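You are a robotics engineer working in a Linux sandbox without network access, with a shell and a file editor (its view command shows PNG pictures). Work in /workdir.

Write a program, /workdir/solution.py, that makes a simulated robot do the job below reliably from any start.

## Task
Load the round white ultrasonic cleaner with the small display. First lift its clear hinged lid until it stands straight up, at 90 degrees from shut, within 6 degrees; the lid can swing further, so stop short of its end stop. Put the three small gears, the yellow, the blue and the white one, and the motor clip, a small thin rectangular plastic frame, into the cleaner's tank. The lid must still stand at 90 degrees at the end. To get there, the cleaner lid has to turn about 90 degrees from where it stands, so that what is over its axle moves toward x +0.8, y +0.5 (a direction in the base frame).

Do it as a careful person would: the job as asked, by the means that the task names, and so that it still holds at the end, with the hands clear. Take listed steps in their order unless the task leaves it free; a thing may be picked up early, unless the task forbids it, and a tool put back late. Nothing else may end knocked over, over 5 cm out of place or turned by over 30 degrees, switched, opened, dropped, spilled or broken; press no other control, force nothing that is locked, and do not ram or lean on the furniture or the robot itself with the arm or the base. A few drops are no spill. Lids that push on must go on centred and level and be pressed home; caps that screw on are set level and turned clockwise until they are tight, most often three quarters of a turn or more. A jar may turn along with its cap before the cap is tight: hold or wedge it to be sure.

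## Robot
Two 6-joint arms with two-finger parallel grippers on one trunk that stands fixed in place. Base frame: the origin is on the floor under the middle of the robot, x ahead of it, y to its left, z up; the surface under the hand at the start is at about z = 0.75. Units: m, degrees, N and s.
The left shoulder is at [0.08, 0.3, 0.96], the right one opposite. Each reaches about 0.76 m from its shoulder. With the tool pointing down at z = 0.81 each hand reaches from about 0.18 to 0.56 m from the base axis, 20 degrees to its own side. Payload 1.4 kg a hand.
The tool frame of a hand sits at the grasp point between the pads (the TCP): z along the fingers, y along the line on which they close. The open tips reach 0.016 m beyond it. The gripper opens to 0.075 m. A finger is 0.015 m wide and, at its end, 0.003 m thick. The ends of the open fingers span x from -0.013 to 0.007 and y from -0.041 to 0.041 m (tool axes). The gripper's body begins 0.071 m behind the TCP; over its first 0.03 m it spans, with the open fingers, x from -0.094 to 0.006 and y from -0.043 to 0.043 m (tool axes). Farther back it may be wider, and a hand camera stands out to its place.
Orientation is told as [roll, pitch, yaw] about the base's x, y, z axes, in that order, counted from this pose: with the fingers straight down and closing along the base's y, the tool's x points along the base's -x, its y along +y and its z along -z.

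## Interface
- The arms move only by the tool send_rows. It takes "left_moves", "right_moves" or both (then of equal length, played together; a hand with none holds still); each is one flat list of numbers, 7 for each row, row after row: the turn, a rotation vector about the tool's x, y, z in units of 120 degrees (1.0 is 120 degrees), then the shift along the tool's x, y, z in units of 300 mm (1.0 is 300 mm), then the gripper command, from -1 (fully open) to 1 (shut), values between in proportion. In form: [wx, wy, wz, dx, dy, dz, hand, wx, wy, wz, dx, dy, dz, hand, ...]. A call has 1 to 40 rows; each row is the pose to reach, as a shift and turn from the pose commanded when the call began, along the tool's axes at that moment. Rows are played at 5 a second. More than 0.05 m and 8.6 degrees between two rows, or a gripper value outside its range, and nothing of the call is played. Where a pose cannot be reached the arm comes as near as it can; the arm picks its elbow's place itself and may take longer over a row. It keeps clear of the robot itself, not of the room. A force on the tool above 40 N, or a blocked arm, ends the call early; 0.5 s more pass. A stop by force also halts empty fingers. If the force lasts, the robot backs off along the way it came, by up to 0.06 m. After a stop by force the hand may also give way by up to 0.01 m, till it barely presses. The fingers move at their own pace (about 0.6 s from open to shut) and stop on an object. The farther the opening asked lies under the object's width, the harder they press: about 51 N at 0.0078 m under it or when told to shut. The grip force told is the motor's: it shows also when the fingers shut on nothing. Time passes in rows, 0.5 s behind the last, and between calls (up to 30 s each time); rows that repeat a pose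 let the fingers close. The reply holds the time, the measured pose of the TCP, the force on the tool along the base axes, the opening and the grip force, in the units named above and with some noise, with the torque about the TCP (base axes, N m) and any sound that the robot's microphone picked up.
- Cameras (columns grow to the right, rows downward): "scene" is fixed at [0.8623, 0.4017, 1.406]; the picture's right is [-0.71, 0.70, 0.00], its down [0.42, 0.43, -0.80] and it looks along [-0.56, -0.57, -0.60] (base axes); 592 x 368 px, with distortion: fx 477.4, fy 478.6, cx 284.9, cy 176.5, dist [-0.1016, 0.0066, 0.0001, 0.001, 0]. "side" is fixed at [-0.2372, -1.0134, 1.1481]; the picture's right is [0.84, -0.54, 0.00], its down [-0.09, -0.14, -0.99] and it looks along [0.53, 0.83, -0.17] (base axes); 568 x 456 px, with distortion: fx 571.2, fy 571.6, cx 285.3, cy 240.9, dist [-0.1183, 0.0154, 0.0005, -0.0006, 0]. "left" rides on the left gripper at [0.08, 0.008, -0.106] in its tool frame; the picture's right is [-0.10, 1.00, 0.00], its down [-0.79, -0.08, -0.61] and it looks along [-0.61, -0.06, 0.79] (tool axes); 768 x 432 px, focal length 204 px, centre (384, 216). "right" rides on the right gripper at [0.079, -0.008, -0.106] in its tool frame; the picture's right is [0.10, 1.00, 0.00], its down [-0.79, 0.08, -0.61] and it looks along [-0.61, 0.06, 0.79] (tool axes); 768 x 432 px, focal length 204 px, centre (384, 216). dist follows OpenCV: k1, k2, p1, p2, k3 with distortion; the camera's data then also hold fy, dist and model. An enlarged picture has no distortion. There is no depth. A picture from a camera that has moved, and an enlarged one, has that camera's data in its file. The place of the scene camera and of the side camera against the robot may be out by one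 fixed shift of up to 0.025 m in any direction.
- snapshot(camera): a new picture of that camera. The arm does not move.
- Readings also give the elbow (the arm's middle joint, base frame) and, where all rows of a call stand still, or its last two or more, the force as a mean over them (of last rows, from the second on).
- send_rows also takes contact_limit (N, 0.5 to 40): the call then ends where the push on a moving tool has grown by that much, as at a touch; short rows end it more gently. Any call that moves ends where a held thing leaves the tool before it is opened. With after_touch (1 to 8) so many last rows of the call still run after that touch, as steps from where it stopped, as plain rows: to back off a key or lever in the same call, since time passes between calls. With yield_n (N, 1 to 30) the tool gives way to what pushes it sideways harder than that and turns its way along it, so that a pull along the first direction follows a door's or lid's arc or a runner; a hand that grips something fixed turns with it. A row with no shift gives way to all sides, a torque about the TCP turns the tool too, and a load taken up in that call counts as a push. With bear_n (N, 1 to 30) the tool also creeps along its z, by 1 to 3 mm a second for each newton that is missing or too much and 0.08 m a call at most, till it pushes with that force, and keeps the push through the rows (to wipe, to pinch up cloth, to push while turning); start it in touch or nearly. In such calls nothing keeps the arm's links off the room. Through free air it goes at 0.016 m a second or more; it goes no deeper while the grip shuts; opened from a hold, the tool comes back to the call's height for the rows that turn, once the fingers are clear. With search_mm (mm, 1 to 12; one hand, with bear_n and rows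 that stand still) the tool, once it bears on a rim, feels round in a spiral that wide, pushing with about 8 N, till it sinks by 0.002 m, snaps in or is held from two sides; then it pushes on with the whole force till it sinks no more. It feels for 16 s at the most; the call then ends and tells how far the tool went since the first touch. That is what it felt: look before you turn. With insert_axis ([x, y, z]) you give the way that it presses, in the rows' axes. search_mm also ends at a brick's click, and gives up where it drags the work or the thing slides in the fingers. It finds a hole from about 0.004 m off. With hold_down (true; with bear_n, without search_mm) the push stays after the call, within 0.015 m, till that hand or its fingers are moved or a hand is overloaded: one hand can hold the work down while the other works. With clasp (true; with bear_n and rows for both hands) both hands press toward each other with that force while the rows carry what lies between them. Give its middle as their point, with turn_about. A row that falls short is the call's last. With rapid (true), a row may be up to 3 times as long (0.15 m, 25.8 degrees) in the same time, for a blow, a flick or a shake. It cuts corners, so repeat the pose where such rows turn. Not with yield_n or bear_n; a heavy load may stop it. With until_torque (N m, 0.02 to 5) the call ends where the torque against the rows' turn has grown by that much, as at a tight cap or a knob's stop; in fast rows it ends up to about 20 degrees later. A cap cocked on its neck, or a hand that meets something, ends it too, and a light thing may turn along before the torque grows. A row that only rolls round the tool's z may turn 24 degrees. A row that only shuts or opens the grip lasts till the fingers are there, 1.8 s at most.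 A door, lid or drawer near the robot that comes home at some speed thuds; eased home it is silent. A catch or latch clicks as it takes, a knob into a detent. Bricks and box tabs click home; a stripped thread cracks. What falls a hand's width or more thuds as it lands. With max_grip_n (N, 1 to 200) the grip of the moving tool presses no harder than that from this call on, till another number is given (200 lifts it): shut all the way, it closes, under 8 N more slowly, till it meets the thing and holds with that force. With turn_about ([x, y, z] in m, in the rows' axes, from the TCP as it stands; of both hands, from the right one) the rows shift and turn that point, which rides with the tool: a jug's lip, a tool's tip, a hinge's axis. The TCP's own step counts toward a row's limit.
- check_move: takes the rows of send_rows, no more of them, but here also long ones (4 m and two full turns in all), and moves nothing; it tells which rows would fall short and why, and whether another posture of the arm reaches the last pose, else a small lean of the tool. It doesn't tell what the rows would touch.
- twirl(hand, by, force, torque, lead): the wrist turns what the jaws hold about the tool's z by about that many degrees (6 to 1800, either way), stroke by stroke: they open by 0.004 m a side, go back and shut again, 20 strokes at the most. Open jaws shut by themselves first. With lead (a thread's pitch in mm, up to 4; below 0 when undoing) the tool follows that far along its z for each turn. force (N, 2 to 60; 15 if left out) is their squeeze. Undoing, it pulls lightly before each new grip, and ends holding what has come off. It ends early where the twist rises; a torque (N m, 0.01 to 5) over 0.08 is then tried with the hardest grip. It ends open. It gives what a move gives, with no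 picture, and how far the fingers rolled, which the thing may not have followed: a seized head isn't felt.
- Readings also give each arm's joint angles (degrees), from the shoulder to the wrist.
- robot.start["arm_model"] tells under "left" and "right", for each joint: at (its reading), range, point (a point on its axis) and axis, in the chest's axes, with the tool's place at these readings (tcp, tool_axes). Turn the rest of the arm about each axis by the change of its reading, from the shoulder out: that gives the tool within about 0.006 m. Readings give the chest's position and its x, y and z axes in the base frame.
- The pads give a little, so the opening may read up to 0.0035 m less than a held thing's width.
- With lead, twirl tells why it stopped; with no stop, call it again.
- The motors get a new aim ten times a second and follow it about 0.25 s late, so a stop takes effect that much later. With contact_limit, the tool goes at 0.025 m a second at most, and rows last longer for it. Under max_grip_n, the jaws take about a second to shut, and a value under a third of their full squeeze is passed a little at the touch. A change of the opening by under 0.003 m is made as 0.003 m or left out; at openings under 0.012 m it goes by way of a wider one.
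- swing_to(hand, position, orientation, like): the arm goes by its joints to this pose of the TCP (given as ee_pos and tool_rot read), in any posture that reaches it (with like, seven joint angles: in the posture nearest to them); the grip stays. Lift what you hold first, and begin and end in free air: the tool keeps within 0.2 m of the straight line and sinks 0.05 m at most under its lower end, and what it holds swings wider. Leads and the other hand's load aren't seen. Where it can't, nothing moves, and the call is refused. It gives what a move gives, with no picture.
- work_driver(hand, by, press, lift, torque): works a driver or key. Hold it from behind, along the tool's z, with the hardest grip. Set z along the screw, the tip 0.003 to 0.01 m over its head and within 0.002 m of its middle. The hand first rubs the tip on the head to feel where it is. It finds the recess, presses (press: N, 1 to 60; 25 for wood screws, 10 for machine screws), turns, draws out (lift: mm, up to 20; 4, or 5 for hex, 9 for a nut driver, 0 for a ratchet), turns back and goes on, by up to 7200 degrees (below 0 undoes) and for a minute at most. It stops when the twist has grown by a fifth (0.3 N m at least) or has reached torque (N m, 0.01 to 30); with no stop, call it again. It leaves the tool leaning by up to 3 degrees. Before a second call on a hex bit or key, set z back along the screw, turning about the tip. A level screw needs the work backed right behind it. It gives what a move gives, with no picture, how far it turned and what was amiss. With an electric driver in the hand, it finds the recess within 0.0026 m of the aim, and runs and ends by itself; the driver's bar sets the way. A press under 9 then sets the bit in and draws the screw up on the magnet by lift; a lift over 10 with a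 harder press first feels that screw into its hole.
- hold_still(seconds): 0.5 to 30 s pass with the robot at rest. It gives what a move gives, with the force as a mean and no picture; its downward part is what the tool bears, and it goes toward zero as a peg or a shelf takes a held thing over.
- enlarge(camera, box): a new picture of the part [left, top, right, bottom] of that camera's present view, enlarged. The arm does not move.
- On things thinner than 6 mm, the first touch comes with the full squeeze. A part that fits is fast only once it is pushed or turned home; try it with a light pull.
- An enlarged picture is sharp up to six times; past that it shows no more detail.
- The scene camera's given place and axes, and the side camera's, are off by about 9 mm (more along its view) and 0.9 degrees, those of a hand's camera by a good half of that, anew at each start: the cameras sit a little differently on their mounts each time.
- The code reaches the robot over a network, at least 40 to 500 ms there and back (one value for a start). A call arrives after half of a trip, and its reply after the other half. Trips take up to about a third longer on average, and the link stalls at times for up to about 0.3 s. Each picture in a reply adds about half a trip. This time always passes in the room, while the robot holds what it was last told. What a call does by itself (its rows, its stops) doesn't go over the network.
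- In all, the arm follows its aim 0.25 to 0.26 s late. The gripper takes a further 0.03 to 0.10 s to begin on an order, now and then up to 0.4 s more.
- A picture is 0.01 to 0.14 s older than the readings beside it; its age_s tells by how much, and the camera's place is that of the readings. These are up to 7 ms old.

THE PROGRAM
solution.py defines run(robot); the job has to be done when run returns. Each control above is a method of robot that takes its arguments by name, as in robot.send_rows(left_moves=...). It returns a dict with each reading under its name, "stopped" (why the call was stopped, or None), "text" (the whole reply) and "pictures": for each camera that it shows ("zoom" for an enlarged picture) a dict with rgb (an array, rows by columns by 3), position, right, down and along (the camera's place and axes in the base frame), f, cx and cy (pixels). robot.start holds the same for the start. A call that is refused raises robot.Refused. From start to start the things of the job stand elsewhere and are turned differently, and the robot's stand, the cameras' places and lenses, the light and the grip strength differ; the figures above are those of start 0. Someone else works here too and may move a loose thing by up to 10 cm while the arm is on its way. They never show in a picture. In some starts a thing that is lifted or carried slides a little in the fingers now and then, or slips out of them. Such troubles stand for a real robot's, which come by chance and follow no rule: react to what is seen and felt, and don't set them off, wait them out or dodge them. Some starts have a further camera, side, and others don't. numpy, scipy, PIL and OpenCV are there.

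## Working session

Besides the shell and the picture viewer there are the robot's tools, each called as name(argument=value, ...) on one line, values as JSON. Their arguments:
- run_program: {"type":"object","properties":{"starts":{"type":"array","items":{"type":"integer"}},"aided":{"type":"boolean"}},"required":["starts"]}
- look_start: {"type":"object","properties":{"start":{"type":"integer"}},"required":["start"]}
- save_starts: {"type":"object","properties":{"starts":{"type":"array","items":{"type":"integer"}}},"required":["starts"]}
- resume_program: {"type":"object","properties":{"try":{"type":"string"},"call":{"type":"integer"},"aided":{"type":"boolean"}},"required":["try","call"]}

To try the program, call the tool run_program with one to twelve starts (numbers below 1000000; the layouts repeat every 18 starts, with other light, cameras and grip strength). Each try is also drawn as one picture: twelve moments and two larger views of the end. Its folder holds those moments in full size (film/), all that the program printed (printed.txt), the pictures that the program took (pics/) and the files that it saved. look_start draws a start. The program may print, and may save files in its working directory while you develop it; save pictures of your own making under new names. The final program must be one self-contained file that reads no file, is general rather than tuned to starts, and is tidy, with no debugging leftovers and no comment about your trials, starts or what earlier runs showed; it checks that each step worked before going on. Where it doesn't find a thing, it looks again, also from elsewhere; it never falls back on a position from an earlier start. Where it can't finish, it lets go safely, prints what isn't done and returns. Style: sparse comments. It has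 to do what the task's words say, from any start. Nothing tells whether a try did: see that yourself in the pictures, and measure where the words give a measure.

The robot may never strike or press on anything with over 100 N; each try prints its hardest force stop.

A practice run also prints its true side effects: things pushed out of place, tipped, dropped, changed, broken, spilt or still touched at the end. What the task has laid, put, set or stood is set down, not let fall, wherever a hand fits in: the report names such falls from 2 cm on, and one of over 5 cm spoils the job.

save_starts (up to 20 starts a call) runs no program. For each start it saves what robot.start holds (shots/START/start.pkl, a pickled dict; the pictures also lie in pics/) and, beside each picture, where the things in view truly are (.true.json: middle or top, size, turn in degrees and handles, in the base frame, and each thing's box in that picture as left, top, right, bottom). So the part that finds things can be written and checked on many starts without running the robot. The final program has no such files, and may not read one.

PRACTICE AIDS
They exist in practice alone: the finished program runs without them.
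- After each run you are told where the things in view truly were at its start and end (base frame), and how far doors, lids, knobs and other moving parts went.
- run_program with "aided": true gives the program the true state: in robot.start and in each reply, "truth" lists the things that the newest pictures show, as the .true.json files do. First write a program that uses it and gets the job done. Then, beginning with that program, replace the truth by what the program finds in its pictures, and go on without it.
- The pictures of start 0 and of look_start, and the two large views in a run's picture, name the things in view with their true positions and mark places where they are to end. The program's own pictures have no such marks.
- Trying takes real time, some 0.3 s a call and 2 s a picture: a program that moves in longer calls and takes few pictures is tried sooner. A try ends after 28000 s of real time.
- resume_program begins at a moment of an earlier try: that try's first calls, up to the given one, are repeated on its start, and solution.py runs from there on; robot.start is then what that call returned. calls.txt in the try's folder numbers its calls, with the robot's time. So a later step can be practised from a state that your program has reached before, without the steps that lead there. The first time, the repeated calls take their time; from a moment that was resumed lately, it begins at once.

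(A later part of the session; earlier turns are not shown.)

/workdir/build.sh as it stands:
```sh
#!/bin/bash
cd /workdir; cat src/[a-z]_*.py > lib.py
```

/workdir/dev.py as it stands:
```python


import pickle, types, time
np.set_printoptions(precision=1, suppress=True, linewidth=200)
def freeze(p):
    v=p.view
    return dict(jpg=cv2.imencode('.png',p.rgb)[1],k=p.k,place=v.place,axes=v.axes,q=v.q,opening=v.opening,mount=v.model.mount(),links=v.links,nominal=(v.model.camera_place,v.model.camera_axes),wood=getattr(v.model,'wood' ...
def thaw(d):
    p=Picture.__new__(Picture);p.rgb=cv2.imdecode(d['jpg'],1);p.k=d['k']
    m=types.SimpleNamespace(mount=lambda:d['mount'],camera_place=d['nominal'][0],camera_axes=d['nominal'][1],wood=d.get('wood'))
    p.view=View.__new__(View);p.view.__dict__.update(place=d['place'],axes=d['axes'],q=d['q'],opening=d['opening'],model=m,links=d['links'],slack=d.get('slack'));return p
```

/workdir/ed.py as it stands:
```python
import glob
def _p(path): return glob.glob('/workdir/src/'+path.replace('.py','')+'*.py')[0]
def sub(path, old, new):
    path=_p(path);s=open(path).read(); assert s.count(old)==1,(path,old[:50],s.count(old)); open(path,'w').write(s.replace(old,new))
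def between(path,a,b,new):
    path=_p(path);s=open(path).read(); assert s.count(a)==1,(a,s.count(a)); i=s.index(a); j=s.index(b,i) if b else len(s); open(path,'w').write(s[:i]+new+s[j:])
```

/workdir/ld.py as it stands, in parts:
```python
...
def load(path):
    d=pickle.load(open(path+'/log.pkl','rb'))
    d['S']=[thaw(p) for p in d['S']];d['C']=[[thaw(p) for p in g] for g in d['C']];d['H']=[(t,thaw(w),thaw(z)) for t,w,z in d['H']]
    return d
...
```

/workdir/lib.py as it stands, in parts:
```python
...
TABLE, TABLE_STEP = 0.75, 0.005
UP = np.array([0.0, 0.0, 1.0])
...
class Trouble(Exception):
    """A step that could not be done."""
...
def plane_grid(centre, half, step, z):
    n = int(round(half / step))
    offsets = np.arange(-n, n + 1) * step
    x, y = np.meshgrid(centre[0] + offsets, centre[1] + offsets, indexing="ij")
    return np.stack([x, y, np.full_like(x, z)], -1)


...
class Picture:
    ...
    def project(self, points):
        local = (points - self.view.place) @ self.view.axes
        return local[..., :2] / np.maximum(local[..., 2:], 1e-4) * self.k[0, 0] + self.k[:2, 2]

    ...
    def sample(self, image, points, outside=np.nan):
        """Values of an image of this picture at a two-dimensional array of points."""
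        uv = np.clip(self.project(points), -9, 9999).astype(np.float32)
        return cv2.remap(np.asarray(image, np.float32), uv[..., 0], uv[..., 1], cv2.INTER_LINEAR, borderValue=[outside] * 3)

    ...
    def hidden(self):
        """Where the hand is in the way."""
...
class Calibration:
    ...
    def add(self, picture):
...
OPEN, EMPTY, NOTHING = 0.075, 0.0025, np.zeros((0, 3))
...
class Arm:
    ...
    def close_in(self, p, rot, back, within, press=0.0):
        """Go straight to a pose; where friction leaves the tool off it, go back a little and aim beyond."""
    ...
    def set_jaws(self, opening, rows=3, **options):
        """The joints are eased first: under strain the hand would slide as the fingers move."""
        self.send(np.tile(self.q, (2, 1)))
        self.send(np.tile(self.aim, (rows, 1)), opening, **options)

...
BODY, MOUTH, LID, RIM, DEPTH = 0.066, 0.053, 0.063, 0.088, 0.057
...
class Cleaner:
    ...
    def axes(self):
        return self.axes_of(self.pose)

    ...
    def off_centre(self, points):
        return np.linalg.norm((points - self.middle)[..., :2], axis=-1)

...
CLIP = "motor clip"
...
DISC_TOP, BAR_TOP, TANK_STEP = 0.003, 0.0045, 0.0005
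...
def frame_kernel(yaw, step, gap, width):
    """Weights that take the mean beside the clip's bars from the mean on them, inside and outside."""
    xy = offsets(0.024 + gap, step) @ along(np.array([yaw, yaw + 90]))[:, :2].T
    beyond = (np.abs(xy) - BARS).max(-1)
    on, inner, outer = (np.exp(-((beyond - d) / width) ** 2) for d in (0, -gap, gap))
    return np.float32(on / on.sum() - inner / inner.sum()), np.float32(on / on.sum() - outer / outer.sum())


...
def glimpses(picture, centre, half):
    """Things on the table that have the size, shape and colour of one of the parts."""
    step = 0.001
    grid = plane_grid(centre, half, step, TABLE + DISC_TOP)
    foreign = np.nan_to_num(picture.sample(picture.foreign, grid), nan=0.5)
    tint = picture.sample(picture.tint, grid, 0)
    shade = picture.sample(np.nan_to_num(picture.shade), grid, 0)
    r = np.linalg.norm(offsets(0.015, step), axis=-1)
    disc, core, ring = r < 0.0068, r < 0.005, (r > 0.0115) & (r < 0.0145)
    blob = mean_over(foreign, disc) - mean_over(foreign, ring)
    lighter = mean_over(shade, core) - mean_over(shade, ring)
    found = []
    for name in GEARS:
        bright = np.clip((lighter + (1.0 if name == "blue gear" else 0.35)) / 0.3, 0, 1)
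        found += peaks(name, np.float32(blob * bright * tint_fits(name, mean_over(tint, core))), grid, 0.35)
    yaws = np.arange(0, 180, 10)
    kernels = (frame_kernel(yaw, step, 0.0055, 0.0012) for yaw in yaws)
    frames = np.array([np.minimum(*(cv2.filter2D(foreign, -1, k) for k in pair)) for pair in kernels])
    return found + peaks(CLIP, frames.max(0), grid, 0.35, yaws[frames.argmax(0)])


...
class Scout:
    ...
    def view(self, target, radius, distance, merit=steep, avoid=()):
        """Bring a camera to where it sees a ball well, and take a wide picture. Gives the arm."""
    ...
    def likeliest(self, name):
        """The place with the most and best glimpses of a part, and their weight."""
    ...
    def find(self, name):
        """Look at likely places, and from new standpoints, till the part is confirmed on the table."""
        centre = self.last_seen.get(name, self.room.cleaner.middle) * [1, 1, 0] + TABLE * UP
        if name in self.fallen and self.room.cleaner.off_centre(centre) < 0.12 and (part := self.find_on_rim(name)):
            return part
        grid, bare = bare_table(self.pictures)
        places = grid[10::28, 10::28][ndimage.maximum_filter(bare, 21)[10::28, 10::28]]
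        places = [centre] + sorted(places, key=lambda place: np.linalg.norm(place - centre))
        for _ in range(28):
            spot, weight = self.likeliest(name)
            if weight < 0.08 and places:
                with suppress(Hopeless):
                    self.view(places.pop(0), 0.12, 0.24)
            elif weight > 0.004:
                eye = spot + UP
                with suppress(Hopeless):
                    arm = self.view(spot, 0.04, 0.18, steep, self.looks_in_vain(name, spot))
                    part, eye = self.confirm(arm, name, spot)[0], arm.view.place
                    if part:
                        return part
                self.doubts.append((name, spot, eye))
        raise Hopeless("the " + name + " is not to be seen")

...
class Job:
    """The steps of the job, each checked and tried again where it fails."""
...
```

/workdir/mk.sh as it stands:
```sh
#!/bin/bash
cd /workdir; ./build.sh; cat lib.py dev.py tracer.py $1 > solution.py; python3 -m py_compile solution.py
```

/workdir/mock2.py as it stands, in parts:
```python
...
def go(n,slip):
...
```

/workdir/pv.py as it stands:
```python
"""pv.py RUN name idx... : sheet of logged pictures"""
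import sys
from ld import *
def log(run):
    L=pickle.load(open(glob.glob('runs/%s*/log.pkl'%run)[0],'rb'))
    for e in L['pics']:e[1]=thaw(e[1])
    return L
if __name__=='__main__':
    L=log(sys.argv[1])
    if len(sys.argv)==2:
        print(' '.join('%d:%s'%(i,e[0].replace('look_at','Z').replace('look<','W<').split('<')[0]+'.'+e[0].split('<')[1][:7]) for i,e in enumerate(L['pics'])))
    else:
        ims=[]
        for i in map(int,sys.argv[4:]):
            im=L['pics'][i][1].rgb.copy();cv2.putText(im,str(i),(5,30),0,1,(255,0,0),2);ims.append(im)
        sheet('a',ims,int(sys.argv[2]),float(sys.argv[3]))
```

```bash
cd /workdir; cat src/e_cleaner.py src/h_plans.py; cat tracer.py
```

```text
# The cleaner, measured from the middle of its rim with x toward the lid's tab.
BODY, MOUTH, LID, RIM, DEPTH = 0.066, 0.053, 0.063, 0.088, 0.057
LID_ANGLES = np.arange(0, 108, 0.5)
BAND = (-0.0154, -0.0084)
PIVOT = np.array([-0.069, 0, 0.003])
TAB = np.array([[0.0597, -0.0127, 0.001], [0.0762, 0.0127, 0.005]])
HINGE = np.array([[-0.073, -0.013, 0.001], [-0.055, 0.013, 0.006]])
DISPLAY = np.array([[0.0747, -0.0363, -0.052], [0.095, 0.0055, -0.052]])
PANEL = np.array([[0.05, -0.047, -RIM], [0.103, 0.044, -0.049]])


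def outline(corners, eye, count=8):
    """Points round a flat box as it is seen from eye, and the outward directions across the view."""
    middle, half = corners.mean(0), (corners[1] - corners[0]) / 2
    out = np.repeat([[1, 0, 0], [-1, 0, 0], [0, 1, 0], [0, -1, 0]], count, 0)
    edge = np.cross(UP, out)
    points = middle + half * (out + edge * np.tile(np.linspace(-0.8, 0.8, count), 4)[:, None])
    across = unit(np.cross(edge, points - eye))
    across *= np.where((across * out).sum(1, keepdims=True) < 0, -1, 1)
    return points + half * UP * np.sign(across), across


def contrast(picture, points, across, width, full=0.5):
    """How much lighter the picture is on the side that across points to, from -1 to 1."""
    light, dark = (picture.sample(picture.shade, points + side * width * across) for side in (1, -1))
    return np.tanh((light - dark) / full)


def band_spots(pictures):
    """The likeliest places of the cleaner, by its dark band, best first."""
    step = 0.003
    grid = plane_grid((0.5, 0), 0.45, step, TABLE + RIM + np.mean(BAND))
    i, j = np.indices(grid.shape[:2], dtype=np.float32)
    votes = 0
    for p in pictures:
        below, band, above = (p.sample(p.shade, grid + z * UP) for z in (-0.008, 0, 0.008))
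        ridge = np.nan_to_num(np.clip(np.minimum(below, above) - band, -0.1, 0.4))
        facing = np.arctan2(p.view.place[1] - grid[..., 1], p.view.place[0] - grid[..., 0])
        angles = (np.float32(facing + a) for a in np.radians(np.arange(-60, 61, 5)))
        seen = sum(cv2.remap(ridge, j + BODY / step * np.sin(a), i + BODY / step * np.cos(a), cv2.INTER_LINEAR)
                   for a in angles)
        votes = votes + np.maximum(seen / 25, 0) ** 2
    peaks = (votes == ndimage.maximum_filter(votes, 21)) & (votes > max(0.015, 0.4 * votes.max()))
    return grid[peaks][np.argsort(-votes[peaks])][:3]


class Cleaner:
    """The cleaner's pose and its lid's angle, fitted to edges in pictures."""

    def __init__(self, spot, angle):
        self.pose = np.array([spot[0], spot[1], TABLE + RIM, 0, 0, 0])
        self.angle = angle

    @staticmethod
    def axes_of(pose):
        return turn(pose[..., 3:] * [1, 1, 0]) @ turn(pose[..., 3:] * UP)

    @property
    def middle(self):
        return self.pose[:3]

    @property
    def axes(self):
        return self.axes_of(self.pose)

    def lid_frame(self, angle):
        """Origin and axes that carry the shut lid's measures to this angle."""
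        swing = turn(np.radians(angle)[..., None] * [0, -1, 0])
        return self.middle + (PIVOT - swing @ PIVOT) @ self.axes.T, self.axes @ swing

    @property
    def floor(self):
        return self.middle - DEPTH * self.axes[:, 2]

    def off_centre(self, points):
        return np.linalg.norm((points - self.middle)[..., :2], axis=-1)

    def passage(self, path):
        """The length of a path of points, along the first axis, that runs above the cleaner."""
        local = ((path[1:] + path[:-1]) / 2 - self.middle) @ self.axes * [1, 1, 0] + PANEL.mean(0) * UP
        above = (np.hypot(local[..., 0], local[..., 1]) < BODY) | (box_distance(local, PANEL) < 0)
        return (above * np.linalg.norm(np.diff(path, axis=0), axis=-1)).sum(0)

    def angle_of(self, point):
        """The angle at which the lid's plane passes through a point."""
        x, _, z = (point - self.middle) @ self.axes - PIVOT
        return np.degrees(np.arctan2(z, x))

    def edges(self, picture, fittings):
        """The edges that a picture should show: points, directions across, and whether their sign is known."""
        eye = (picture.view.place - self.middle) @ self.axes
        ring = along(np.arange(0, 360, 5))
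        near = ring[ring @ eye > BODY + 0.015]
        edges = [(near * BODY + z * UP, 0 * near + side * UP, True) for z, side in zip(BAND, (-1, 1))]
        edges.append((ring * MOUTH, 0.7 * ring, False))
        if fittings:
            points, across = outline(DISPLAY, eye, 12)
            to_eye = (eye - points) / (eye - points)[:, 2:]
            sight = points[:, None] + to_eye[:, None] * np.linspace(0, -DISPLAY[0, 2], 8)[:, None]
            seen = np.linalg.norm(sight[..., :2], axis=-1).min(1) > BODY + 0.002
            edges.append((points[seen], across[seen], True))
            if self.angle < 1:
                edges += [(*outline(corners, eye), True) for corners in (TAB, HINGE)]
        return [edge for edge in edges if len(edge[0])]

    def scorer(self, pictures, widths, fittings=True):
        """A function that tells how well poses near the present one agree with the pictures."""
        expected = [(picture, edge) for picture in pictures for edge in self.edges(picture, fittings)]

        def score(poses):
            axes, total = self.axes_of(poses).swapaxes(1, 2), 0
            for picture, (points, across, signed) in expected:
                for width in widths:
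                    seen = contrast(picture, poses[:, None, :3] + points @ axes, across @ axes, width)
                    total = total + np.nansum(seen - 0.15 if signed else 0.5 * np.abs(seen) - 0.1, 1)
            return total / len(widths) - 0.5 * ((poses[:, 3:5] / 0.03) ** 2).sum(1)
        return score

    def fit(self, pictures):
        """Find the pose from a rough place. Gives the score for each picture."""
        for widths, size in (((0.002, 0.004), 0.003), ((0.0007, 0.002), 0.001), ((0.0006, 0.0015), 0.0005)):
            self.pose = climb(self.scorer(pictures, widths, False), self.pose, size * np.array([1, 1, 1, 10, 10, 0]))[0]
        yaws, scores = np.radians(np.arange(0, 360, 10)), []
        for yaw in yaws:
            self.pose[5] = yaw
            poses = self.pose + np.radians(np.arange(-5, 5.0))[:, None] * np.eye(6)[5]
            scores.append(self.scorer(pictures, (0.001, 0.002))(poses).max())
        self.pose[5] = yaws[np.argmax(scores)]
        self.pose, score = climb(self.scorer(pictures, (0.0008, 0.002)), self.pose, [0] * 5 + [0.06], 8, 50)
        return score / len(pictures)

    def in_view(self, picture):
        points = self.middle + np.vstack([edge[0] for edge in self.edges(picture, True)]) @ self.axes.T
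        return np.isfinite(picture.sample(picture.shade, points[None])).sum() > 50

    def shift_seen(self, picture):
        """How far off its place a picture shows the cleaner, or None if it is not there."""
        score = self.scorer([picture], (0.0008, 0.002))

        def plausible(poses):
            return score(poses) - ((poses - self.pose) ** 2).sum(1) / 0.0025 ** 2
        pose, total = climb(plausible, self.pose, [0.003] * 3 + [0] * 3, 14, 200)
        return (pose - self.pose)[:3] if total > 4 else None

    def lid_scores(self, picture, shift):
        """How well a picture shows the lid's dark tab at each of the lid's angles."""
        aside, scores = shift + np.linspace(-0.005, 0.005, 11)[:, None, None] * self.axes[:, 1], []
        for origin, axes in zip(*self.lid_frame(LID_ANGLES)):
            points, across = outline(TAB, (picture.view.place - shift - origin) @ axes)
            seen = contrast(picture, aside + origin + points @ axes.T, across @ axes.T, 0.0012, 0.4)
            sides = np.nan_to_num(seen).reshape(len(aside), 4, -1).mean(2)
            scores.append((sides.mean(1) + sides.min(1)).max())
        return np.array(scores)

    def distance(self, points, lid=True):
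        """Signed distance of points from the cleaner."""
        local = (points - self.middle) @ self.axes
        r, z = np.hypot(local[..., 0], local[..., 1]), local[..., 2]
        wall = np.maximum(r - BODY, MOUTH + 0.05 * np.minimum(z, 0) - r)
        gaps = [corner_distance(wall, z), corner_distance(r - BODY, z + DEPTH), box_distance(local, PANEL),
                box_distance(local, HINGE)]
        if lid:
            gaps.append(self.lid_distance(points, self.angle))
        return np.min(gaps, 0)

    def lid_distance(self, points, angle, tab=True):
        origin, axes = self.lid_frame(angle)
        local = (points - origin[..., None, :]) @ axes
        disc = corner_distance(np.hypot(local[..., 0], local[..., 1]) - LID, np.abs(local[..., 2] - 0.0035) - 0.0035)
        return np.minimum(disc, box_distance(local, TAB)) if tab else disc


def corner_distance(*beyond):
    """Signed distance from a solid, given how far points lie beyond each of its square sides."""
    return np.sqrt(sum(np.maximum(b, 0) ** 2 for b in beyond)) + np.minimum(np.max(beyond, 0), 0)


def box_distance(points, corners):
    return corner_distance(*np.moveaxis(np.maximum(corners[0] - points, points - corners[1]), -1, 0))


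TAB_GRIP, PAD = np.array([0.0725, 0, 0.003]), np.array([0.0005, 0, 0.011])
TAB_OPENING, TAB_WAY, RELEASE = 0.044, 0.035, 0.005
TANK_WAY, OVER_RIM, TILTS = (DEPTH + 0.028) * UP, 0.01, range(-10, 51, 5)


class Plan:
    """A pose of the tool, reached by way of some offsets from it and left along a straight line to p + away."""

    def __init__(self, arm, p, rot, away, opening, gap):
        self.arm, self.p, self.rot, self.away = arm, p, rot, away
        self.opening, self.gap, self.way = opening, gap, [away, 0.3 * away]

    @property
    def tilt(self):
        return np.degrees(np.arctan2(-self.rot[2, 0], -self.rot[2, 2]))


def crowding(gap, enough):
    return 3 * np.maximum(0, 1 - gap / enough) ** 2


def strain(arm, q):
    """A cost for joints near their limits."""
    return np.maximum(0, 1 - np.minimum(q - arm.chain.low, arm.chain.high - q) / 0.2).sum(-1)


def effort(room, arm, p, rot, away):
    """A cost for the arm's posture along these ways in, infinite where it cannot go."""
    q, reached = arm.reach(p[:, None] + np.linspace(0, 1, 5)[:, None] * away[:, None], rot[:, None])
    links = room.link_gap(arm, q).min(1)
    return np.where(reached.all(1) & (links > 0.005), 0.5 * strain(arm, q).max(1) + crowding(links, 0.022), np.inf)


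def likeness(rot, plans):
    """A cost for holding the tool as in plans that have failed."""
    return sum(0.6 * np.exp(-(np.linalg.norm(turn_of(plan.rot.T @ rot), axis=1) / 0.5) ** 2) for plan in plans)


def cheapest(arm, p, rot, away, opening, gap, cost):
    i = cost.argmin()
    return Plan(arm, p[i], rot[i], away[i], opening[i], gap[i]) if np.isfinite(cost[i]) else None


def plan_grasp(room, arm, part, clutter, tilts=TILTS, failed=()):
    """A way to pinch a part where it lies, if possible unlike the plans that failed, or None."""
    radial = heading(part.place - arm.chain.points[0])
    yaw, tilt, spare = (g.ravel() for g in np.meshgrid(np.arange(-120, 121, 6), tilts, [0.004, 0.008]))
    rot = attitude(radial + yaw, tilt)
    p = part.place - pinch_offset(rot)
    away = unit(UP - rot[:, :, 2])
    away *= (CEILING + 0.025 - TABLE) / away[:, 2:]
    opening = np.minimum(2 * (part.half_width(rot[:, :, 1]) + spare), OPEN)
    cost = np.abs(tilt - 8) / 40 + np.abs(yaw) / 250 + 0.6 * (spare < 0.005) + effort(room, arm, p, rot, away)
    askew = np.abs((radial + yaw - part.yaw + 90) % 180 - 90)
    if part.name == CLIP:
        cost += (np.minimum(askew, 90 - askew) / 20) ** 2 + 1.2 * (askew > 45)
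    elif part.place[2] > CEILING:
        cost += (askew / 20) ** 2
    hand, gap = carried(p, rot, hand_points(opening)), np.inf
    for share in (0, 0.15, 0.4, 0.7, 1):
        points = hand + share * away[:, None]
        gap = np.minimum(gap, clutter.distance(points).min(1))
        points[..., 2] = np.maximum(points[..., 2], part.place[2] + 0.009)
        gap = np.minimum(gap, room.fixed_distance(arm, points).min(1) - 0.003)
    return cheapest(arm, p, rot, away, opening, gap, cost + crowding(gap, 0.009) + likeness(rot, failed))


def tank_gaps(cleaner, points, offsets):
    """How far sets of points stay from the tank's wall, and from the lid, when shifted by each of the offsets."""
    gaps = []
    for offset in offsets:
        at = points + offset[..., None, :]
        at[..., 2] = np.maximum(at[..., 2], cleaner.floor[2] + 0.015)
        gaps.append([cleaner.distance(at, lid=False).min(1), cleaner.lid_distance(at, cleaner.angle).min(1)])
    return np.min(gaps, 0)


def plan_placing(room, arm, held, taken, failed):
    """A way to set the load, picked up with the tool's axes at held, on the tank's floor beside the parts taken."""
    cleaner, opening, load = room.cleaner, arm.opening + RELEASE, arm.load
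    hand, centre = hand_points(opening), load.mean(0)
    radial, size = heading(cleaner.middle - arm.chain.points[0]), np.linalg.norm(load - centre, axis=1).mean()
    low, high = np.array([[radial - 120, -5, -0.4, -0.036, -0.036, 0.003], [radial + 120, 55, 0.4, 0.036, 0.036, 0.014]])
    tried = RANDOM.uniform(low, high, (3000, 6))
    for spread in (0.1, 0.06, 0.035, 0.02, 0):
        yaw, tilt, lean, x, y, drop = tried.T
        rot = attitude(yaw, tilt) @ turn(lean[:, None] * [1, 0, 0])
        spot = cleaner.floor + np.c_[x, y, 0 * x] @ cleaner.axes.T
        height = np.maximum(drop - (hand @ rot[:, 2].T).min(0), 0.001 - (load @ rot[:, 2].T).min(0))
        p = spot - (rot @ centre) * [1, 1, 0] + height[:, None] * UP
        away = TANK_WAY + 0 * p
        gap, lid_gap = tank_gaps(cleaner, carried(p, rot, hand), np.outer([0, 0.3, 0.6, 1], TANK_WAY))
        extent = cleaner.off_centre(carried(p, rot, load)).max(1)
        fall, slant = height + rot[:, 2] @ centre, np.arccos(np.clip(rot[:, 2] @ held[2], -1, 1))
        cost = slant + (fall / 0.016) ** 2 + (fall / 0.016) ** 6 - 10 * np.hypot(x, y) + crowding(MOUTH - extent, 0.01)
        cost += crowding(gap, 0.014) + crowding(lid_gap, 0.025) + 5 * (np.minimum(gap, lid_gap) < 0.003)
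        cost += likeness(rot, failed)
        for other in taken:
            apart = (spot - other.place) * [1, 1, 0]
            overlap = size + other.half_width(unit(apart)) + 0.002 - np.linalg.norm(apart, axis=1)
            cost += 0.006 / size ** 2 * np.maximum(0, overlap)
        best, rest = np.split(np.argsort(cost), [400])
        cost[best] += effort(room, arm, p[best], rot[best], away[best])
        cost[rest] = np.inf
        tried = np.repeat(tried[np.argsort(cost)[:40]], 20, 0)
        tried = np.clip(tried + spread * (high - low) * RANDOM.normal(size=tried.shape), low, high)
    gap = np.minimum(gap, lid_gap)
    return cheapest(arm, p, rot, away, opening + 0 * gap, gap, np.where(gap > 0.001, cost, np.inf))


def way_over_rim(room, plan):
    """Offsets that bring the load from beside the cleaner low over its rim, and soon down, to a plan's pose."""
    arm, cleaner, n = plan.arm, room.cleaner, 400
    points = carried(plan.p, plan.rot, np.vstack([hand_points(arm.opening), arm.load]))
    (p, rot), spot = arm.pose(), plan.p + plan.rot @ arm.load.mean(0)
    level = (cleaner.middle - spot) * [1, 1, 0] + (cleaner.middle[2] + OVER_RIM - points[:, 2].min()) * UP
    side, foot = RANDOM.uniform(0, 360, n), np.tile(0.015 * UP, (n, 1))
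    outside = level + (BODY + 0.03) * along(side)
    inside = level + RANDOM.uniform(0, 0.04, (n, 1)) * along(RANDOM.normal(side, 30))
    gap, lid_gap = tank_gaps(cleaner, points, [*np.linspace(outside, inside, 5), *np.linspace(inside, foot, 8)[1:-1]])
    legs = p + rot @ arm.load.mean(0) - spot + 0 * foot, outside, inside, 0.7 * inside + 0.3 * foot
    risk = cleaner.passage(spot + np.concatenate([np.linspace(a, b, 30) for a, b in zip(legs, legs[1:])]))
    cost = 40 * risk + crowding(gap, 0.014) + crowding(lid_gap, 0.025)
    cost += sum(effort(room, arm, plan.p + a, plan.rot[None], b - a) for a, b in ((foot, inside), (inside, outside))) / 2
    cost[np.minimum(gap, lid_gap) < min(plan.gap, 0.006)] = np.inf
    i = cost.argmin()
    return [outside[i], inside[i], foot[i]] if np.isfinite(cost[i]) else plan.way


def lid_poses(cleaner, angle, flip, tilt, lean):
    """Poses that hold the lid's tab by its sides."""
    rot = cleaner.axes @ attitude(180 + flip, tilt) @ turn(np.radians(lean)[..., None] * [1, 0, 0])
    origin, axes = cleaner.lid_frame(angle)
    return origin + axes @ TAB_GRIP - rot @ PAD, rot


def tab_plan(arm, p, rot):
    return Plan(arm, p, rot, TAB_WAY * unit(UP - rot[:, 2]), TAB_OPENING, 0)


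def plan_lid(room, arm, goal):
    """The cost and the steps (angle, flip, tilt, lean) of the best way to take the lid to an angle by its tab."""
    cleaner, best = room.cleaner, (np.inf, None)
    angles = np.linspace(cleaner.angle, goal, int(abs(goal - cleaner.angle) / 10.1) + 2)
    tilt, lean = (g.ravel() for g in np.meshgrid(np.arange(-25, 71, 5), np.arange(-20, 21, 4)))
    change = ((tilt[:, None] - tilt) / 14) ** 2 + ((lean[:, None] - lean) / 8) ** 2
    for flip in (0, 180):
        total, came_from = np.zeros(len(tilt)), []
        for angle in angles:
            p, rot = lid_poses(cleaner, angle, flip, tilt, lean)
            q, reached = arm.reach(p, rot)
            if not reached.any():
                total += np.inf
                break
            hand = carried(p, rot, hand_points(2 * TAB[1, 1]))
            gap = np.minimum(cleaner.distance(hand, lid=False), cleaner.lid_distance(hand, angle, tab=False)).min(1)
            others = np.minimum(room.fixed_distance(arm, hand, cleaner=False), hand[..., 2] - CEILING).min(1)
            cost = crowding(gap, 0.003) + crowding(others, 0.01) + (lean / 10) ** 2 + ((tilt - 35) / 60) ** 2
            cost += 0.5 * strain(arm, q) + np.where(reached, 0, np.inf)
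            if angle in angles[[0, -1]]:
                cost += np.where(arm.reach(p + TAB_WAY * unit(UP - rot[:, :, 2]), rot)[1], 0, np.inf)
            came_from.append((total + change).argmin(1))
            total = (total + change).min(1) + cost
        if total.min() < best[0]:
            states = [total.argmin()]
            for back in came_from[:0:-1]:
                states.insert(0, back[states[0]])
            best = total.min(), np.c_[angles, flip + 0 * angles, tilt[states], lean[states]]
    return best


def plan_handover(room, arm, name, tilt, pictures):
    """A way to lay a part, held at this tilt, on a bare place where the other arm can pinch it."""
    grid, bare = bare_table(pictures)
    space = TABLE_STEP * ndimage.distance_transform_edt(bare & (room.cleaner.off_centre(grid) > BODY + 0.02))
    spots, space = grid[::4, ::4].reshape(-1, 3), space[::4, ::4].ravel()
    spots, cost = spots[space > 0.03], crowding(space[space > 0.03], 0.08)
    tilts = {hand: tilt - np.array([0, 8, 16]) * (tilt > 20) if hand is arm else TILTS for hand in room.arms}
    for hand in room.arms:
        rot = attitude(heading((spots - hand.chain.points[0]).T), np.median(tilts[hand]))
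        cost += effort(room, hand, spots - pinch_offset(rot), rot, 0.1 * UP + 0 * spots)
    for _ in range(8):
        if not np.isfinite(cost).any():
            break
        spot = spots[cost.argmin()]
        cost[np.linalg.norm(spots - spot, axis=1) < 0.035] = np.inf
        part = Sighting(name, spot, 0, heading(spot - arm.chain.points[0]))
        clutter = Clutter(part, pictures, [], room.cleaner)
        plans = {hand: plan_grasp(room, hand, part, clutter, tilts[hand]) for hand in room.arms}
        if all(plan and plan.gap > 0.005 for plan in plans.values()):
            return plans[arm]
    return None


import sys, traceback
LOG=dict(pics=[],events=[],truth={});LINES=[]
def say(*a):
    LINES.append(' '.join(str(x) for x in a))
def wrap(owner,name,after):
    old=getattr(owner,name) if not isinstance(owner,dict) else owner[name]
    def new(*a,**k):
        r=old(*a,**k);after(r,*a,**k);return r
    if isinstance(owner,dict): owner[name]=new
    else: setattr(owner,name,new)
def callers():
    f=sys._getframe(2);out=[]
    while f:
        if f.f_code.co_name not in('new','<module>','run','callers'):out.append(f.f_code.co_name)
        f=f.f_back
    return '<'.join(out[:3])
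def ang(R): return 'y%.0f t%.0f l%.0f'%(heading(np.cross(R[:,1],UP)),np.degrees(np.arctan2(-R[2,0],-R[2,2])),np.degrees(np.arcsin(R[2,1])))
JOB=[None]
def cl():
    c=JOB[0].room.cleaner
    return None if c is None else (c.pose.copy(),c.angle)
def on_look(r,arm,w): LOG['pics'].append([callers(),r,cl(),len(LINES),dict(LOG['truth'])])
wrap(Arm,'look',on_look)
class TimeUp(Exception): pass
def on_read(r,arm,reply):
    if reply['clock']>1300: raise TimeUp()
    for t in reply.get('truth') or []:
        if t['name'] in('spur gear','motor clip','cleaner lid','ultrasonic cleaner'): LOG['truth'][t['name'],t.get('size',[0])[0]]=t
    if reply.get('stopped'): say('  STOP',reply['stopped'][:90],reply[arm.side+'_ft_force'])
wrap(Arm,'read',on_read)
def on_go(r,arm,p,rot,speed,opening=None):
    say('   go',callers(),'miss',(p-arm.pose()[0])*1000,'F',arm.reply[arm.side+'_ft_force'],'w%.1f'%(arm.opening*1000),'t%.0f'%arm.reply['clock'])
wrap(Arm,'go',on_go)
LOG['moves']=[]
_play=Arm.play
def play(arm,aims,**k):
    q0,a0=arm.q.copy(),arm.aim.copy()
    try: _play(arm,aims,**k)
    finally:
        LOG['moves'].append((arm.side,callers(),q0,a0,np.array(aims),arm.q.copy(),arm.reply['clock'],arm.opening,arm.reply[arm.side+'_ft_force'],len(LINES)))
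        if np.abs(aims[-1]-arm.q).max()>np.radians(2.8) and not arm.reply['stopped']: say('  LAG',len(aims),np.degrees(aims[-1]-arm.q),'q',np.degrees(arm.q),arm.reply['text'][:300].replace('\n',' | '))
Arm.play=play
wrap(Scout,'find_in_tank',lambda r,j,n,p:say('  tank#%d'%(len(LOG['pics'])-1),'let go',(p-j.room.cleaner.floor)*1000,'new',None if r is None else ((r.place-j.room.cleaner.floor)@j.room.cleaner.axes)[:2]*1000))
wrap(Arm,'set_jaws',lambda r,arm,o,*a,**k:say('   jaws %.1f -> %.1f'%(o*1000,arm.opening*1000),arm.reply[arm.side+'_grip_force'],'N'))
wrap(Arm,'drift',lambda r,arm,p:say('   drift',r*1000,'links',arm.view.links))
wrap(Room,'route',lambda r,*a:len(r)>1 and say('   via',len(r)-1))
wrap(Scout,'survey',lambda r,j,arm:j.pictures[-1].view is arm.view and LOG['pics'][-1][0].startswith('survey') and not LINES[-1:]==['x'] and not any(l.startswith('survey '+arm.side) for l in LINES) and say('survey',arm.side,[p.view.links for p in j.pictures],'tips',len(arm.model.tips_seen)))
wrap(Cleaner,'fit',lambda r,c,pics:say(' fit',np.array(r),c.pose[:3]*1000,np.degrees(c.pose[3:])))
wrap(Cleaner,'shift_seen',lambda r,c,p:say('   shift',callers()[:12],None if r is None else r@c.axes*1000))
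def on_lid(r,c,p,shift):
    k=r.argmax();say('   lidview#%d %.1f score %.1f rival %.1f'%(len(LOG['pics'])-1,LID_ANGLES[k],r[k],r[np.abs(LID_ANGLES-LID_ANGLES[k])>6].max()),(p.view.place-c.middle)@c.axes*100)
wrap(Cleaner,'lid_scores',on_lid)
wrap(globals(),'locate',lambda r,pic,name,c,h:say('  locate#%d'%(len(LOG['pics'])-1),name,'%.2f'%r.score,r.place[:2]*1000,'off',(r.place-c)[:2]*1000,'links',JOB[0].scout.pictures[-1].view.links,'el %.0f'%np.degrees(np.arcsin(unit(pic.view.place-c)[2])),'z%.0f'%(c[2]*1000)))
wrap(globals(),'plan_lid',lambda r,room,arm,g:say(' lidplan',arm.side,'%.1f'%r[0],None if r[1] is None else r[1][[0,-1]].ravel()))
for nm in('plan_grasp','plan_placing'):
    wrap(globals(),nm,lambda r,room,arm,*a,nm=nm,**k:say(' ',nm,arm.side,None if r is None else 'gap %.0f open %.0f %s'%(r.gap*1000,r.opening*1000,ang(r.rot))))
wrap(globals(),'way_over_rim',lambda r,room,plan:say('  way',np.array(r).ravel()*1000))
_follow=Arm.follow
def follow(arm,path,speed=0.03,opening=None,**k):
    _follow(arm,path,speed,opening,**k)
    if callers().startswith('set_down') or sys._getframe(1).f_code.co_name=='set_down': say('   entry miss',(arm.model.frames(path[-1])[0]-arm.pose()[0])*1000,arm.reply[arm.side+'_ft_force'])
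Arm.follow=follow
wrap(Scout,'measure_lid',lambda r,j,*a:say('LID %.1f'%j.room.cleaner.angle,'true',LOG['truth'].get(('cleaner lid',0),{}).get('now')))
wrap(Job,'swing_lid',lambda r,j,arm,st:say('KIN %s %.1f'%(arm.side,j.room.cleaner.angle)))
_init=Trouble.__init__
def _t(self,*a): say('TROUBLE',a[0].replace('the arm was stopped: stopped in','').replace('the ','')[:70],callers());_init(self,*a)
Trouble.__init__=_t
_ji=Job.__init__
def _j(self,robot): JOB[0]=self;_ji(self,robot)
Job.__init__=_j
_run=run
def run(robot):
    t=time.process_time()
    try: _run(robot)
    except Exception: print(traceback.format_exc()[-1500:]);say(traceback.format_exc())
    finally:
        j=JOB[0];print('clock %.0f cpu %.0f pics %d'%(max(a.reply['clock'] for a in j.arms),time.process_time()-t,len(LOG['pics'])),'mb',__import__('resource').getrusage(0).ru_maxrss//1024,[l[:48].replace('TROUBLE ','') for l in LINES if l.startswith(('TROUBLE','LID','KIN'))][:12])
        for e in LOG['pics']: e[1]=freeze(e[1])
        LOG['errors']=[a.model.errors for a in j.arms];LOG['cleaner']=cl()
        pickle.dump(LOG,open('log.pkl','wb'));open('trace.txt','w').write('\n'.join(LINES)+'\n')
```

```bash
cd /workdir; cat ld.py; cat > t39.py <<'E'
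from pv import *
import sys
def frames_of(layer,step=0.001):
    yaws=np.arange(0,180,10)
    kernels=(frame_kernel(yaw,step,0.0055,0.0012) for yaw in yaws)
    return np.array([np.minimum(*(cv2.filter2D(layer,-1,k) for k in pair)) for pair in kernels]).max(0)
tot={}
for run in sys.argv[1:]:
    L=pickle.load(open(glob.glob('runs/%s*/log.pkl'%run)[0],'rb'))
    rows=[]
    for i,e in enumerate(L['pics'][:30]):
        if e[0].startswith('look_at'): continue
        t=[v for k,v in e[4].items() if k[0]=='motor clip']
        if not t: continue
        spot=np.array(t[0].get('middle') or t[0].get('top'));spot[2]=TABLE
        p=thaw(e[1])
        centre=p.view.place+.2*p.view.axes[:,2]
        grid=plane_grid(centre,.25,.001,TABLE+DISC_TOP)
        foreign=np.nan_to_num(p.sample(p.foreign,grid),nan=0.5)
        sh=np.nan_to_num(p.shade,nan=4.5)
        dark=np.clip((cv2.medianBlur(np.uint8(sh*40),15)/40-sh-0.1)/0.35,0,1).astype(np.float32)
        dark[p.hidden]=np.nan
        both=np.nan_to_num(p.sample(np.maximum(p.foreign,dark),grid),nan=0.5)
        near=np.linalg.norm((grid-spot)[...,:2],axis=-1)<0.015
        uv=p.project(spot);vis=0<uv[0]<768 and 0<uv[1]<432 and not p.hidden[int(uv[1]),int(uv[0])] and near.any()
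        out=[]
        for layer in (foreign,both):
            f=frames_of(layer)
            out+=[f[near].max() if vis else np.nan,f[~near].max()]
        rows.append(out)
    r=np.array(rows)
    np.set_printoptions(precision=2)
    print(run,'old hit',np.sort(r[np.isfinite(r[:,0]),0])[::-1][:5],'false',np.sort(r[:,1])[::-1][:3],'| new hit',np.sort(r[np.isfinite(r[:,2]),2])[::-1][:5],'false',np.sort(r[:,3])[::-1][:3],flush=True)
E
python3 t39.py 019_start87 019_start86 019_start83 019_start82 019_start78 019_start76 017_start54 017_start56 017_start57 017_start61 017_start68 017_start71 014_start36 014_start40 014_start42 014_start44 014_start46 014_start49 014_start51 014_start53
```

```text
import pickle,glob
from lib import *
exec(open('dev.py').read())
def load(path):
    d=pickle.load(open(path+'/log.pkl','rb'))
    d['S']=[thaw(p) for p in d['S']];d['C']=[[thaw(p) for p in g] for g in d['C']];d['H']=[(t,thaw(w),thaw(z)) for t,w,z in d['H']]
    return d
def sheet(name,ims,cols,scale=1):
    ims=[cv2.resize(i,None,fx=scale,fy=scale,interpolation=cv2.INTER_AREA if scale<1 else cv2.INTER_LINEAR) for i in ims]
    ims=[np.dstack([i]*3) if i.ndim==2 else i for i in ims]
    h=max(i.shape[0] for i in ims);w=max(i.shape[1] for i in ims);rows=-(-len(ims)//cols)
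    out=np.zeros((h*rows,w*cols,3),np.uint8)
    for n,i in enumerate(ims): out[n//cols*h:,n%cols*w:][:i.shape[0],:i.shape[1]]=i
    cv2.imwrite('v/'+name+'.png',out[...,::-1])
def live(n,path=None):
    """Pictures of a logged run on a fresh, uncalibrated model."""
    d=load(path or 'runs/006_start%d'%n);s=pickle.load(open(f'shots/{n}/start.pkl','rb'))
    m=Model(Chain(s['arm_model']['right'],np.array(s['chest position']),np.eye(3)))
    v0=d['S'][0].view;m.camera_place,m.camera_axes=v0.model.camera_place,v0.model.camera_axes
    last=v0.q
    groups=[[p] for p in d['S']]+d['C']+[[w,z] for t,w,z in d['H']]
    for g in groups:
        q=g[0].view.q;m.last_way=np.clip(m.last_way+(q-last)/.002,-1,1);last=q
        v=View(m,q,g[0].view.opening)
        for p in g:p.view=v
    d['model']=m;d['all']=[g[0] for g in groups];m.wood=wood_colour(d['S'])
    return d
STARTS=(0,1,2,5,7,12,14,16)Traceback (most recent call last):
  File "/workdir/t39.py", line 15, in <module>
    spot=np.array(t[0].get('middle') or t[0].get('top'));spot[2]=TABLE
                                                         ~~~~^^^
IndexError: too many indices for array: array is 0-dimensional, but 1 were indexed
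```

```bash
cd /workdir; python3 - <<'E'
import pickle,glob
from ld import *
L=pickle.load(open(glob.glob('runs/019_start87*/log.pkl')[0],'rb'))
print(L['pics'][3][4])
E
```

```text
{('cleaner lid', 0): {'name': 'cleaner lid', 'centre': [0.417, 0.045, 0.842], 'handles': [[0.372, -0.008, 0.841]], 'moves': 'turns', 'axis': [-0.76, 0.65, 0.0], 'pivot': [0.462, 0.098, 0.841], 'now': -0.0, 'shut_open': [0.0, 105.0]}, ('spur gear', 0.018): {'name': 'spur gear', 'centre': [0.404, -0.214, 0.753], 'size': [0.018, 0.018, 0.007], 'yaw': -168.0, 'tilt': 0, 'foot_top_z': [0.75, 0.757]}, ('ultrasonic cleaner', 0.132): {'name': 'ultrasonic cleaner', 'centre': [0.406, 0.032, 0.794], 'size': [0.132, 0.167, 0.088], 'yaw': -41.0, 'tilt': 0, 'foot_top_z': [0.75, 0.838]}, ('spur gear', 0.015): {'name': 'spur gear', 'centre': [0.388, -0.275, 0.753], 'size': [0.015, 0.015, 0.007], 'yaw': 22.0, 'tilt': 0, 'foot_top_z': [0.75, 0.757]}, ('spur gear', 0.016): {'name': 'spur gear', 'centre': [0.535, -0.154, 0.753], 'size': [0.016, 0.016, 0.007], 'yaw': -167.0, 'tilt': 0, 'foot_top_z': [0.75, 0.757]}, ('motor clip', 0.032): {'name': 'motor clip', 'centre': [0.244, -0.19, 0.753], 'size': [0.032, 0.041, 0.006], 'yaw': -93.0, 'tilt': 0, 'foot_top_z': [0.75, 0.756]}}
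```

```bash
cd /workdir; sed -i "s/t\[0\].get('middle') or t\[0\].get('top')/t[0]['centre']/; s/<0.015$/<0.02/" t39.py; time python3 t39.py 019_start87 019_start86 019_start83 019_start82 019_start78 019_start76 017_start54 017_start56 017_start57 017_start61 017_start68 017_start71 014_start36 014_start40 014_start42 014_start44 014_start46 014_start49 014_start51 014_start53
```

```text
019_start87 old hit [0.55 0.19 0.1  0.07] false [0.35 0.31 0.3 ] | new hit [0.64 0.62 0.57 0.48] false [0.35 0.35 0.34]
019_start86 old hit [0.72 0.56 0.5  0.42 0.35] false [0.33 0.29 0.28] | new hit [0.72 0.71 0.71 0.71 0.71] false [0.37 0.37 0.33]
019_start83 old hit [0.77 0.59 0.51 0.51 0.48] false [0.34 0.29 0.27] | new hit [0.72 0.7  0.64 0.61 0.59] false [0.31 0.3  0.28]
019_start82 old hit [0.73 0.67 0.61 0.58 0.52] false [0.34 0.28 0.28] | new hit [0.73 0.72 0.67 0.64 0.63] false [0.38 0.35 0.32]
019_start78 old hit [0.63 0.53 0.48 0.43 0.43] false [0.44 0.35 0.31] | new hit [0.72 0.71 0.56 0.53 0.53] false [0.43 0.32 0.32]
019_start76 old hit [0.61 0.58 0.52 0.5  0.4 ] false [0.36 0.3  0.26] | new hit [0.76 0.71 0.67 0.61 0.61] false [0.34 0.33 0.3 ]
017_start54 old hit [0.65 0.62 0.56 0.38 0.3 ] false [0.34 0.33 0.27] | new hit [0.71 0.68 0.66 0.61 0.55] false [0.34 0.33 0.31]
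017_start56 old hit [0.59 0.55 0.24 0.22 0.21] false [0.35 0.31 0.28] | new hit [0.71 0.59 0.5  0.49 0.44] false [0.4  0.36 0.34]
017_start57 old hit [0.86 0.58 0.48 0.35 0.08] false [0.39 0.28 0.27] | new hit [0.76 0.72 0.7  0.63 0.57] false [0.4  0.37 0.28]
017_start61 old hit [0.6  0.46 0.46 0.3  0.23] false [0.61 0.28 0.28] | new hit [0.62 0.61 0.61 0.61 0.54] false [0.61 0.33 0.32]
017_start68 old hit [0.85 0.84 0.75 0.72 0.55] false [0.38 0.37 0.32] | new hit [0.83 0.83 0.72 0.7  0.64] false [0.39 0.38 0.36]
017_start71 old hit [0.77 0.66 0.45 0.41 0.4 ] false [0.31 0.29 0.29] | new hit [0.74 0.69 0.59 0.59 0.57] false [0.37 0.29 0.29]
014_start36 old hit [0.66 0.65 0.52 0.52 0.36] false [0.36 0.3  0.26] | new hit [0.71 0.69 0.67 0.64 0.64] false [0.35 0.33 0.31]
014_start40 old hit [0.65 0.59 0.56 0.41 0.38] false [0.35 0.33 0.31] | new hit [0.75 0.71 0.7  0.65 0.63] false [0.36 0.34 0.33]
014_start42 old hit [0.66 0.61 0.59 0.57 0.53] false [0.37 0.36 0.35] | new hit [0.74 0.72 0.71 0.62 0.57] false [0.44 0.37 0.35]
014_start44 old hit [0.85 0.78 0.7  0.57 0.41] false [0.7  0.47 0.43] | new hit [0.81 0.78 0.7  0.64 0.55] false [0.66 0.5  0.43]
014_start46 old hit [0.61 0.57 0.52 0.49 0.37] false [0.35 0.34 0.3 ] | new hit [0.67 0.65 0.64 0.63 0.61] false [0.36 0.36 0.33]
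014_start49 old hit [0.71 0.65 0.6  0.59 0.48] false [0.37 0.36 0.28] | new hit [0.71 0.7  0.66 0.63 0.58] false [0.37 0.36 0.3 ]
014_start51 old hit [0.59 0.4  0.23] false [0.35 0.35 0.35] | new hit [0.64 0.57 0.53] false [0.4  0.37 0.36]
014_start53 old hit [0.77 0.7  0.48 0.41 0.34] false [0.32 0.3  0.29] | new hit [0.74 0.7  0.65 0.6  0.58] false [0.33 0.32 0.3 ]
real	9m15.859s
user	9m15.552s
sys	0m1.798s
```

```bash
cd /workdir; cat > /tmp/e.py <<'E'
from ed import *
sub('f_parts','''    yaws = np.arange(0, 180, 10)
    kernels = (frame_kernel(yaw, step, 0.0055, 0.0012) for yaw in yaws)
    frames = np.array([np.minimum(*(cv2.filter2D(foreign, -1, k) for k in pair)) for pair in kernels])
''','''    usual = cv2.medianBlur(np.uint8(40 * np.nan_to_num(picture.shade, nan=4.5)), 15) / 40
    bars = np.fmax(foreign, picture.sample(np.clip((usual - picture.shade - 0.1) / 0.35, 0, 1), grid))
    yaws = np.arange(0, 180, 10)
    kernels = (frame_kernel(yaw, step, 0.0055, 0.0012) for yaw in yaws)
    frames = np.array([np.minimum(*(cv2.filter2D(bars, -1, k) for k in pair)) for pair in kernels])
''')
sub('i_job','''        for _ in range(28):
            spot, weight = self.likeliest(name)
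            if weight < 0.08 and places:''','''        for enough in (0.08, 0.004) * 14:
            spot, weight = self.likeliest(name)
            if weight < enough and places:''')
E
python3 /tmp/e.py; ./build.sh; ./mk.sh; cat ex8.py; sed -n 1,200p mock2.py
```

```text
# practice only: some parts are let go above the tank once, to try the recovery
_sd=Job.set_down;DONE=set()
def _set_down(self,name,plan):
    if self.room.cleaner.off_centre(plan.p)<BODY and name in('blue gear',CLIP) and name not in DONE:
        DONE.add(name);arm=plan.arm
        load,arm.load=arm.load,NOTHING
        arm.set_jaws(arm.opening+0.014,4);arm.load=load;self.blocked.pop()
        raise Trouble('practice drop')
    return _sd(self,name,plan)
Job.set_down=_set_down
"""Stand-in with stubbed vision and a toy gripper: catches plain errors in the job's logic."""
import sys,os
from mock import *
from an7 import things
NM={.018:'yellow gear',.015:'blue gear',.016:'white gear',.032:CLIP}
class Toy(Mock):
    def __init__(s,n,slip=0):
        super().__init__(n);T=things(n);s.slip=slip;s.cmd={}
        s.parts={NM[k[1]]:[np.r_[t['centre'][:2],TABLE],t['yaw']+90] for k,t in T.items() if k[0] in('spur gear','motor clip')}
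        l=T['cleaner lid',0];piv=np.array(l['pivot']);u=unit((np.array(l['handles'][0])-piv)*[1,1,0])
        s.c=Cleaner(piv+.069*u,0.);s.c.pose[5]=np.radians(heading(u));s.held=None;s.n=0
    def swing_to(s,hand,position,orientation,like=None):
        R=Rotation.from_euler('xyz',orientation,degrees=True).as_matrix()@DOWNWARD
        s.q[hand]=s.ch[hand].solve(np.array(position),R,s.q[hand])[0];s.cmd[hand]=s.q[hand];return s.state()
    def send_rows(s,**k):
        h='left' if 'left_moves' in k else 'right';real=s.q[h].copy();s.q[h]=s.cmd.get(h,real);s.trail=[];super().send_rows(**k);s.cmd[h]=s.q[h]
        for q in s.trail: real=np.clip(real,q-JOINT_LAG,q+JOINT_LAG)
        s.q[h]=real
        p,R=s.job.arms[h=='left'].model.frames(s.q[h])[:2];tip=p+R@[0,0,.012];stop=None
        if s.w[h]>.005 and s.held:
            if s.held!='lid':
                inside=np.linalg.norm((tip-s.c.middle)[:2])<.05;z=.781 if inside else TABLE
                print('mock: set',s.held,'inside',inside,'drop %.0f'%((tip[2]-z)*1000));s.parts[s.held][0]=np.r_[tip[:2],z]
            s.held=None
        if s.w[h]<.005:
            if not s.held:
                if np.linalg.norm(tip-(lambda o,A:o+A@TAB_GRIP)(*s.c.lid_frame(s.c.angle)))<.012:s.held='lid'
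                for n,(at,_) in s.parts.items():
                    if np.linalg.norm(tip-at)<.012:s.held=n;s.n=0
            if s.held=='lid':
                l=(tip-s.c.middle)@s.c.axes-PIVOT;s.c.angle=np.degrees(np.arctan2(l[2],l[0]))
            elif s.held:
                s.n+=1
                if s.slip and s.n==2:
                    s.slip-=1;s.parts[s.held][0]=np.r_[tip[:2]+.02,TABLE];print('mock: slip',s.held);s.held=None;stop='the held thing left the tool'
            s.w[h]={None:0,'lid':.025,CLIP:.031,'yellow gear':.0165}.get(s.held,.015)
        return dict(s.state(),stopped=stop)
    def enlarge(s,camera,box):
        r=super().enlarge(camera,box);r['pictures']['zoom']['rgb'][:]=[160,130,80];return r
def go(n,slip):
    toy=Toy(n,slip);G={'__name__':'sol'};src=open('solution.py').read();a=src.index('import pickle, types, time') if 'import pickle, types, time' in src else len(src)
    exec(compile(src[:a],'solution.py','exec'),G);S=G['Sighting']
    def sees(p,at):
        uv=p.project(at);return 0<uv[0]<768 and 0<uv[1]<432
    G['glimpses']=lambda p,c,h:[S(k,at.copy(),.9,y) for k,(at,y) in toy.parts.items() if k!=toy.held and sees(p,at) and at[2]<.76 and np.abs(at-c)[:2].max()<h]
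    G['locate']=lambda p,k,c,h:S(k,toy.parts[k][0].copy(),1.,toy.parts[k][1]) if np.linalg.norm(toy.parts[k][0]-c)<h+.006 and k!=toy.held else S(k,c,.1)
    def covering(p,floor):
        g=plane_grid(floor,.05,.0005,floor[2]);return g,np.any([np.linalg.norm(g-at,axis=-1)<.009 for at,_ in toy.parts.values()],0)
    G['covering']=covering
    G['band_spots']=lambda pics:[toy.c.middle-.012*UP];G['find_fingertips']=lambda p:[]
    C=G['Cleaner']
    def fit(c,*a,**k):c.pose=toy.c.pose.copy();return 50
    C.fit=fit;C.shift_seen=lambda c,p:np.zeros(3);C.lid_scores=lambda c,p,s:20*np.exp(-(LID_ANGLES-toy.c.angle)**2/9)
    oi=G['Job'].__init__
    def init(j,r):oi(j,r);toy.job=j
    G['Job'].__init__=init
    exec(compile('\n'*src[:a].count('\n')+src[a:],'solution.py','exec'),G);os.chdir('/tmp');G['run'](toy);os.chdir('/workdir');print(n,'lid',round(toy.c.angle,1))
if __name__=='__main__':
    for n in sys.argv[1:]: go(int(n.split(':')[0]),int((n+':0').split(':')[1]))
```

```bash
cd /workdir; cat > ex9.py <<'E'

# practice only: some parts are let go on the rim once, to try the recovery
_sd=Job.set_down;DONE=set()
def _set_down(self,name,plan):
    c=self.room.cleaner
    if c.off_centre(plan.p)<BODY and name in('blue gear',CLIP) and name not in DONE and len(plan.way)==3:
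        DONE.add(name);arm=plan.arm
        for s in np.linspace(0,1,80):
            off=plan.way[0]+s*(plan.way[1]-plan.way[0])
            if c.off_centre(plan.p+off+plan.rot@arm.load.mean(0))<0.0595: break
        arm.go(plan.p+off,plan.rot,0.015)
        arm.close_in(plan.p+off-0.006*UP,plan.rot,0.015*UP,[0.002,0.002,0.003])
        load,arm.load=arm.load,NOTHING
        arm.set_jaws(arm.opening+0.008,4);arm.go(plan.p+off+0.02*UP,plan.rot,0.015);arm.load=load;self.blocked.pop()
        raise Trouble('practice drop')
    return _sd(self,name,plan)
Job.set_down=_set_down
E
./mk.sh; time python3 mock2.py 3:1 14 2>&1 | tail -30; ./mk.sh ex9.py
```

```text
mock: slip yellow gear
mock: set yellow gear inside True drop 15
mock: set blue gear inside True drop 14
mock: set white gear inside True drop 15
mock: set motor clip inside True drop 18
clock 154 cpu 81 pics 49 mb 413 ['KIN right 90.0', 'LID 90.5 true -0.0', 'arm was stopped: held thing left tool pl', 'LID 90.5 true -0.0']
3 lid 90.4
mock: set yellow gear inside True drop 10
mock: set blue gear inside True drop 14
mock: set white gear inside True drop 11
mock: set motor clip inside False drop 7
mock: set motor clip inside True drop 9
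clock 205 cpu 145 pics 57 mb 553 ['KIN right 90.0', 'LID 90.0 true -0.0', 'LID 90.0 true -0.0']
14 lid 89.8
real	3m37.055s
user	3m39.296s
sys	0m8.579s
```

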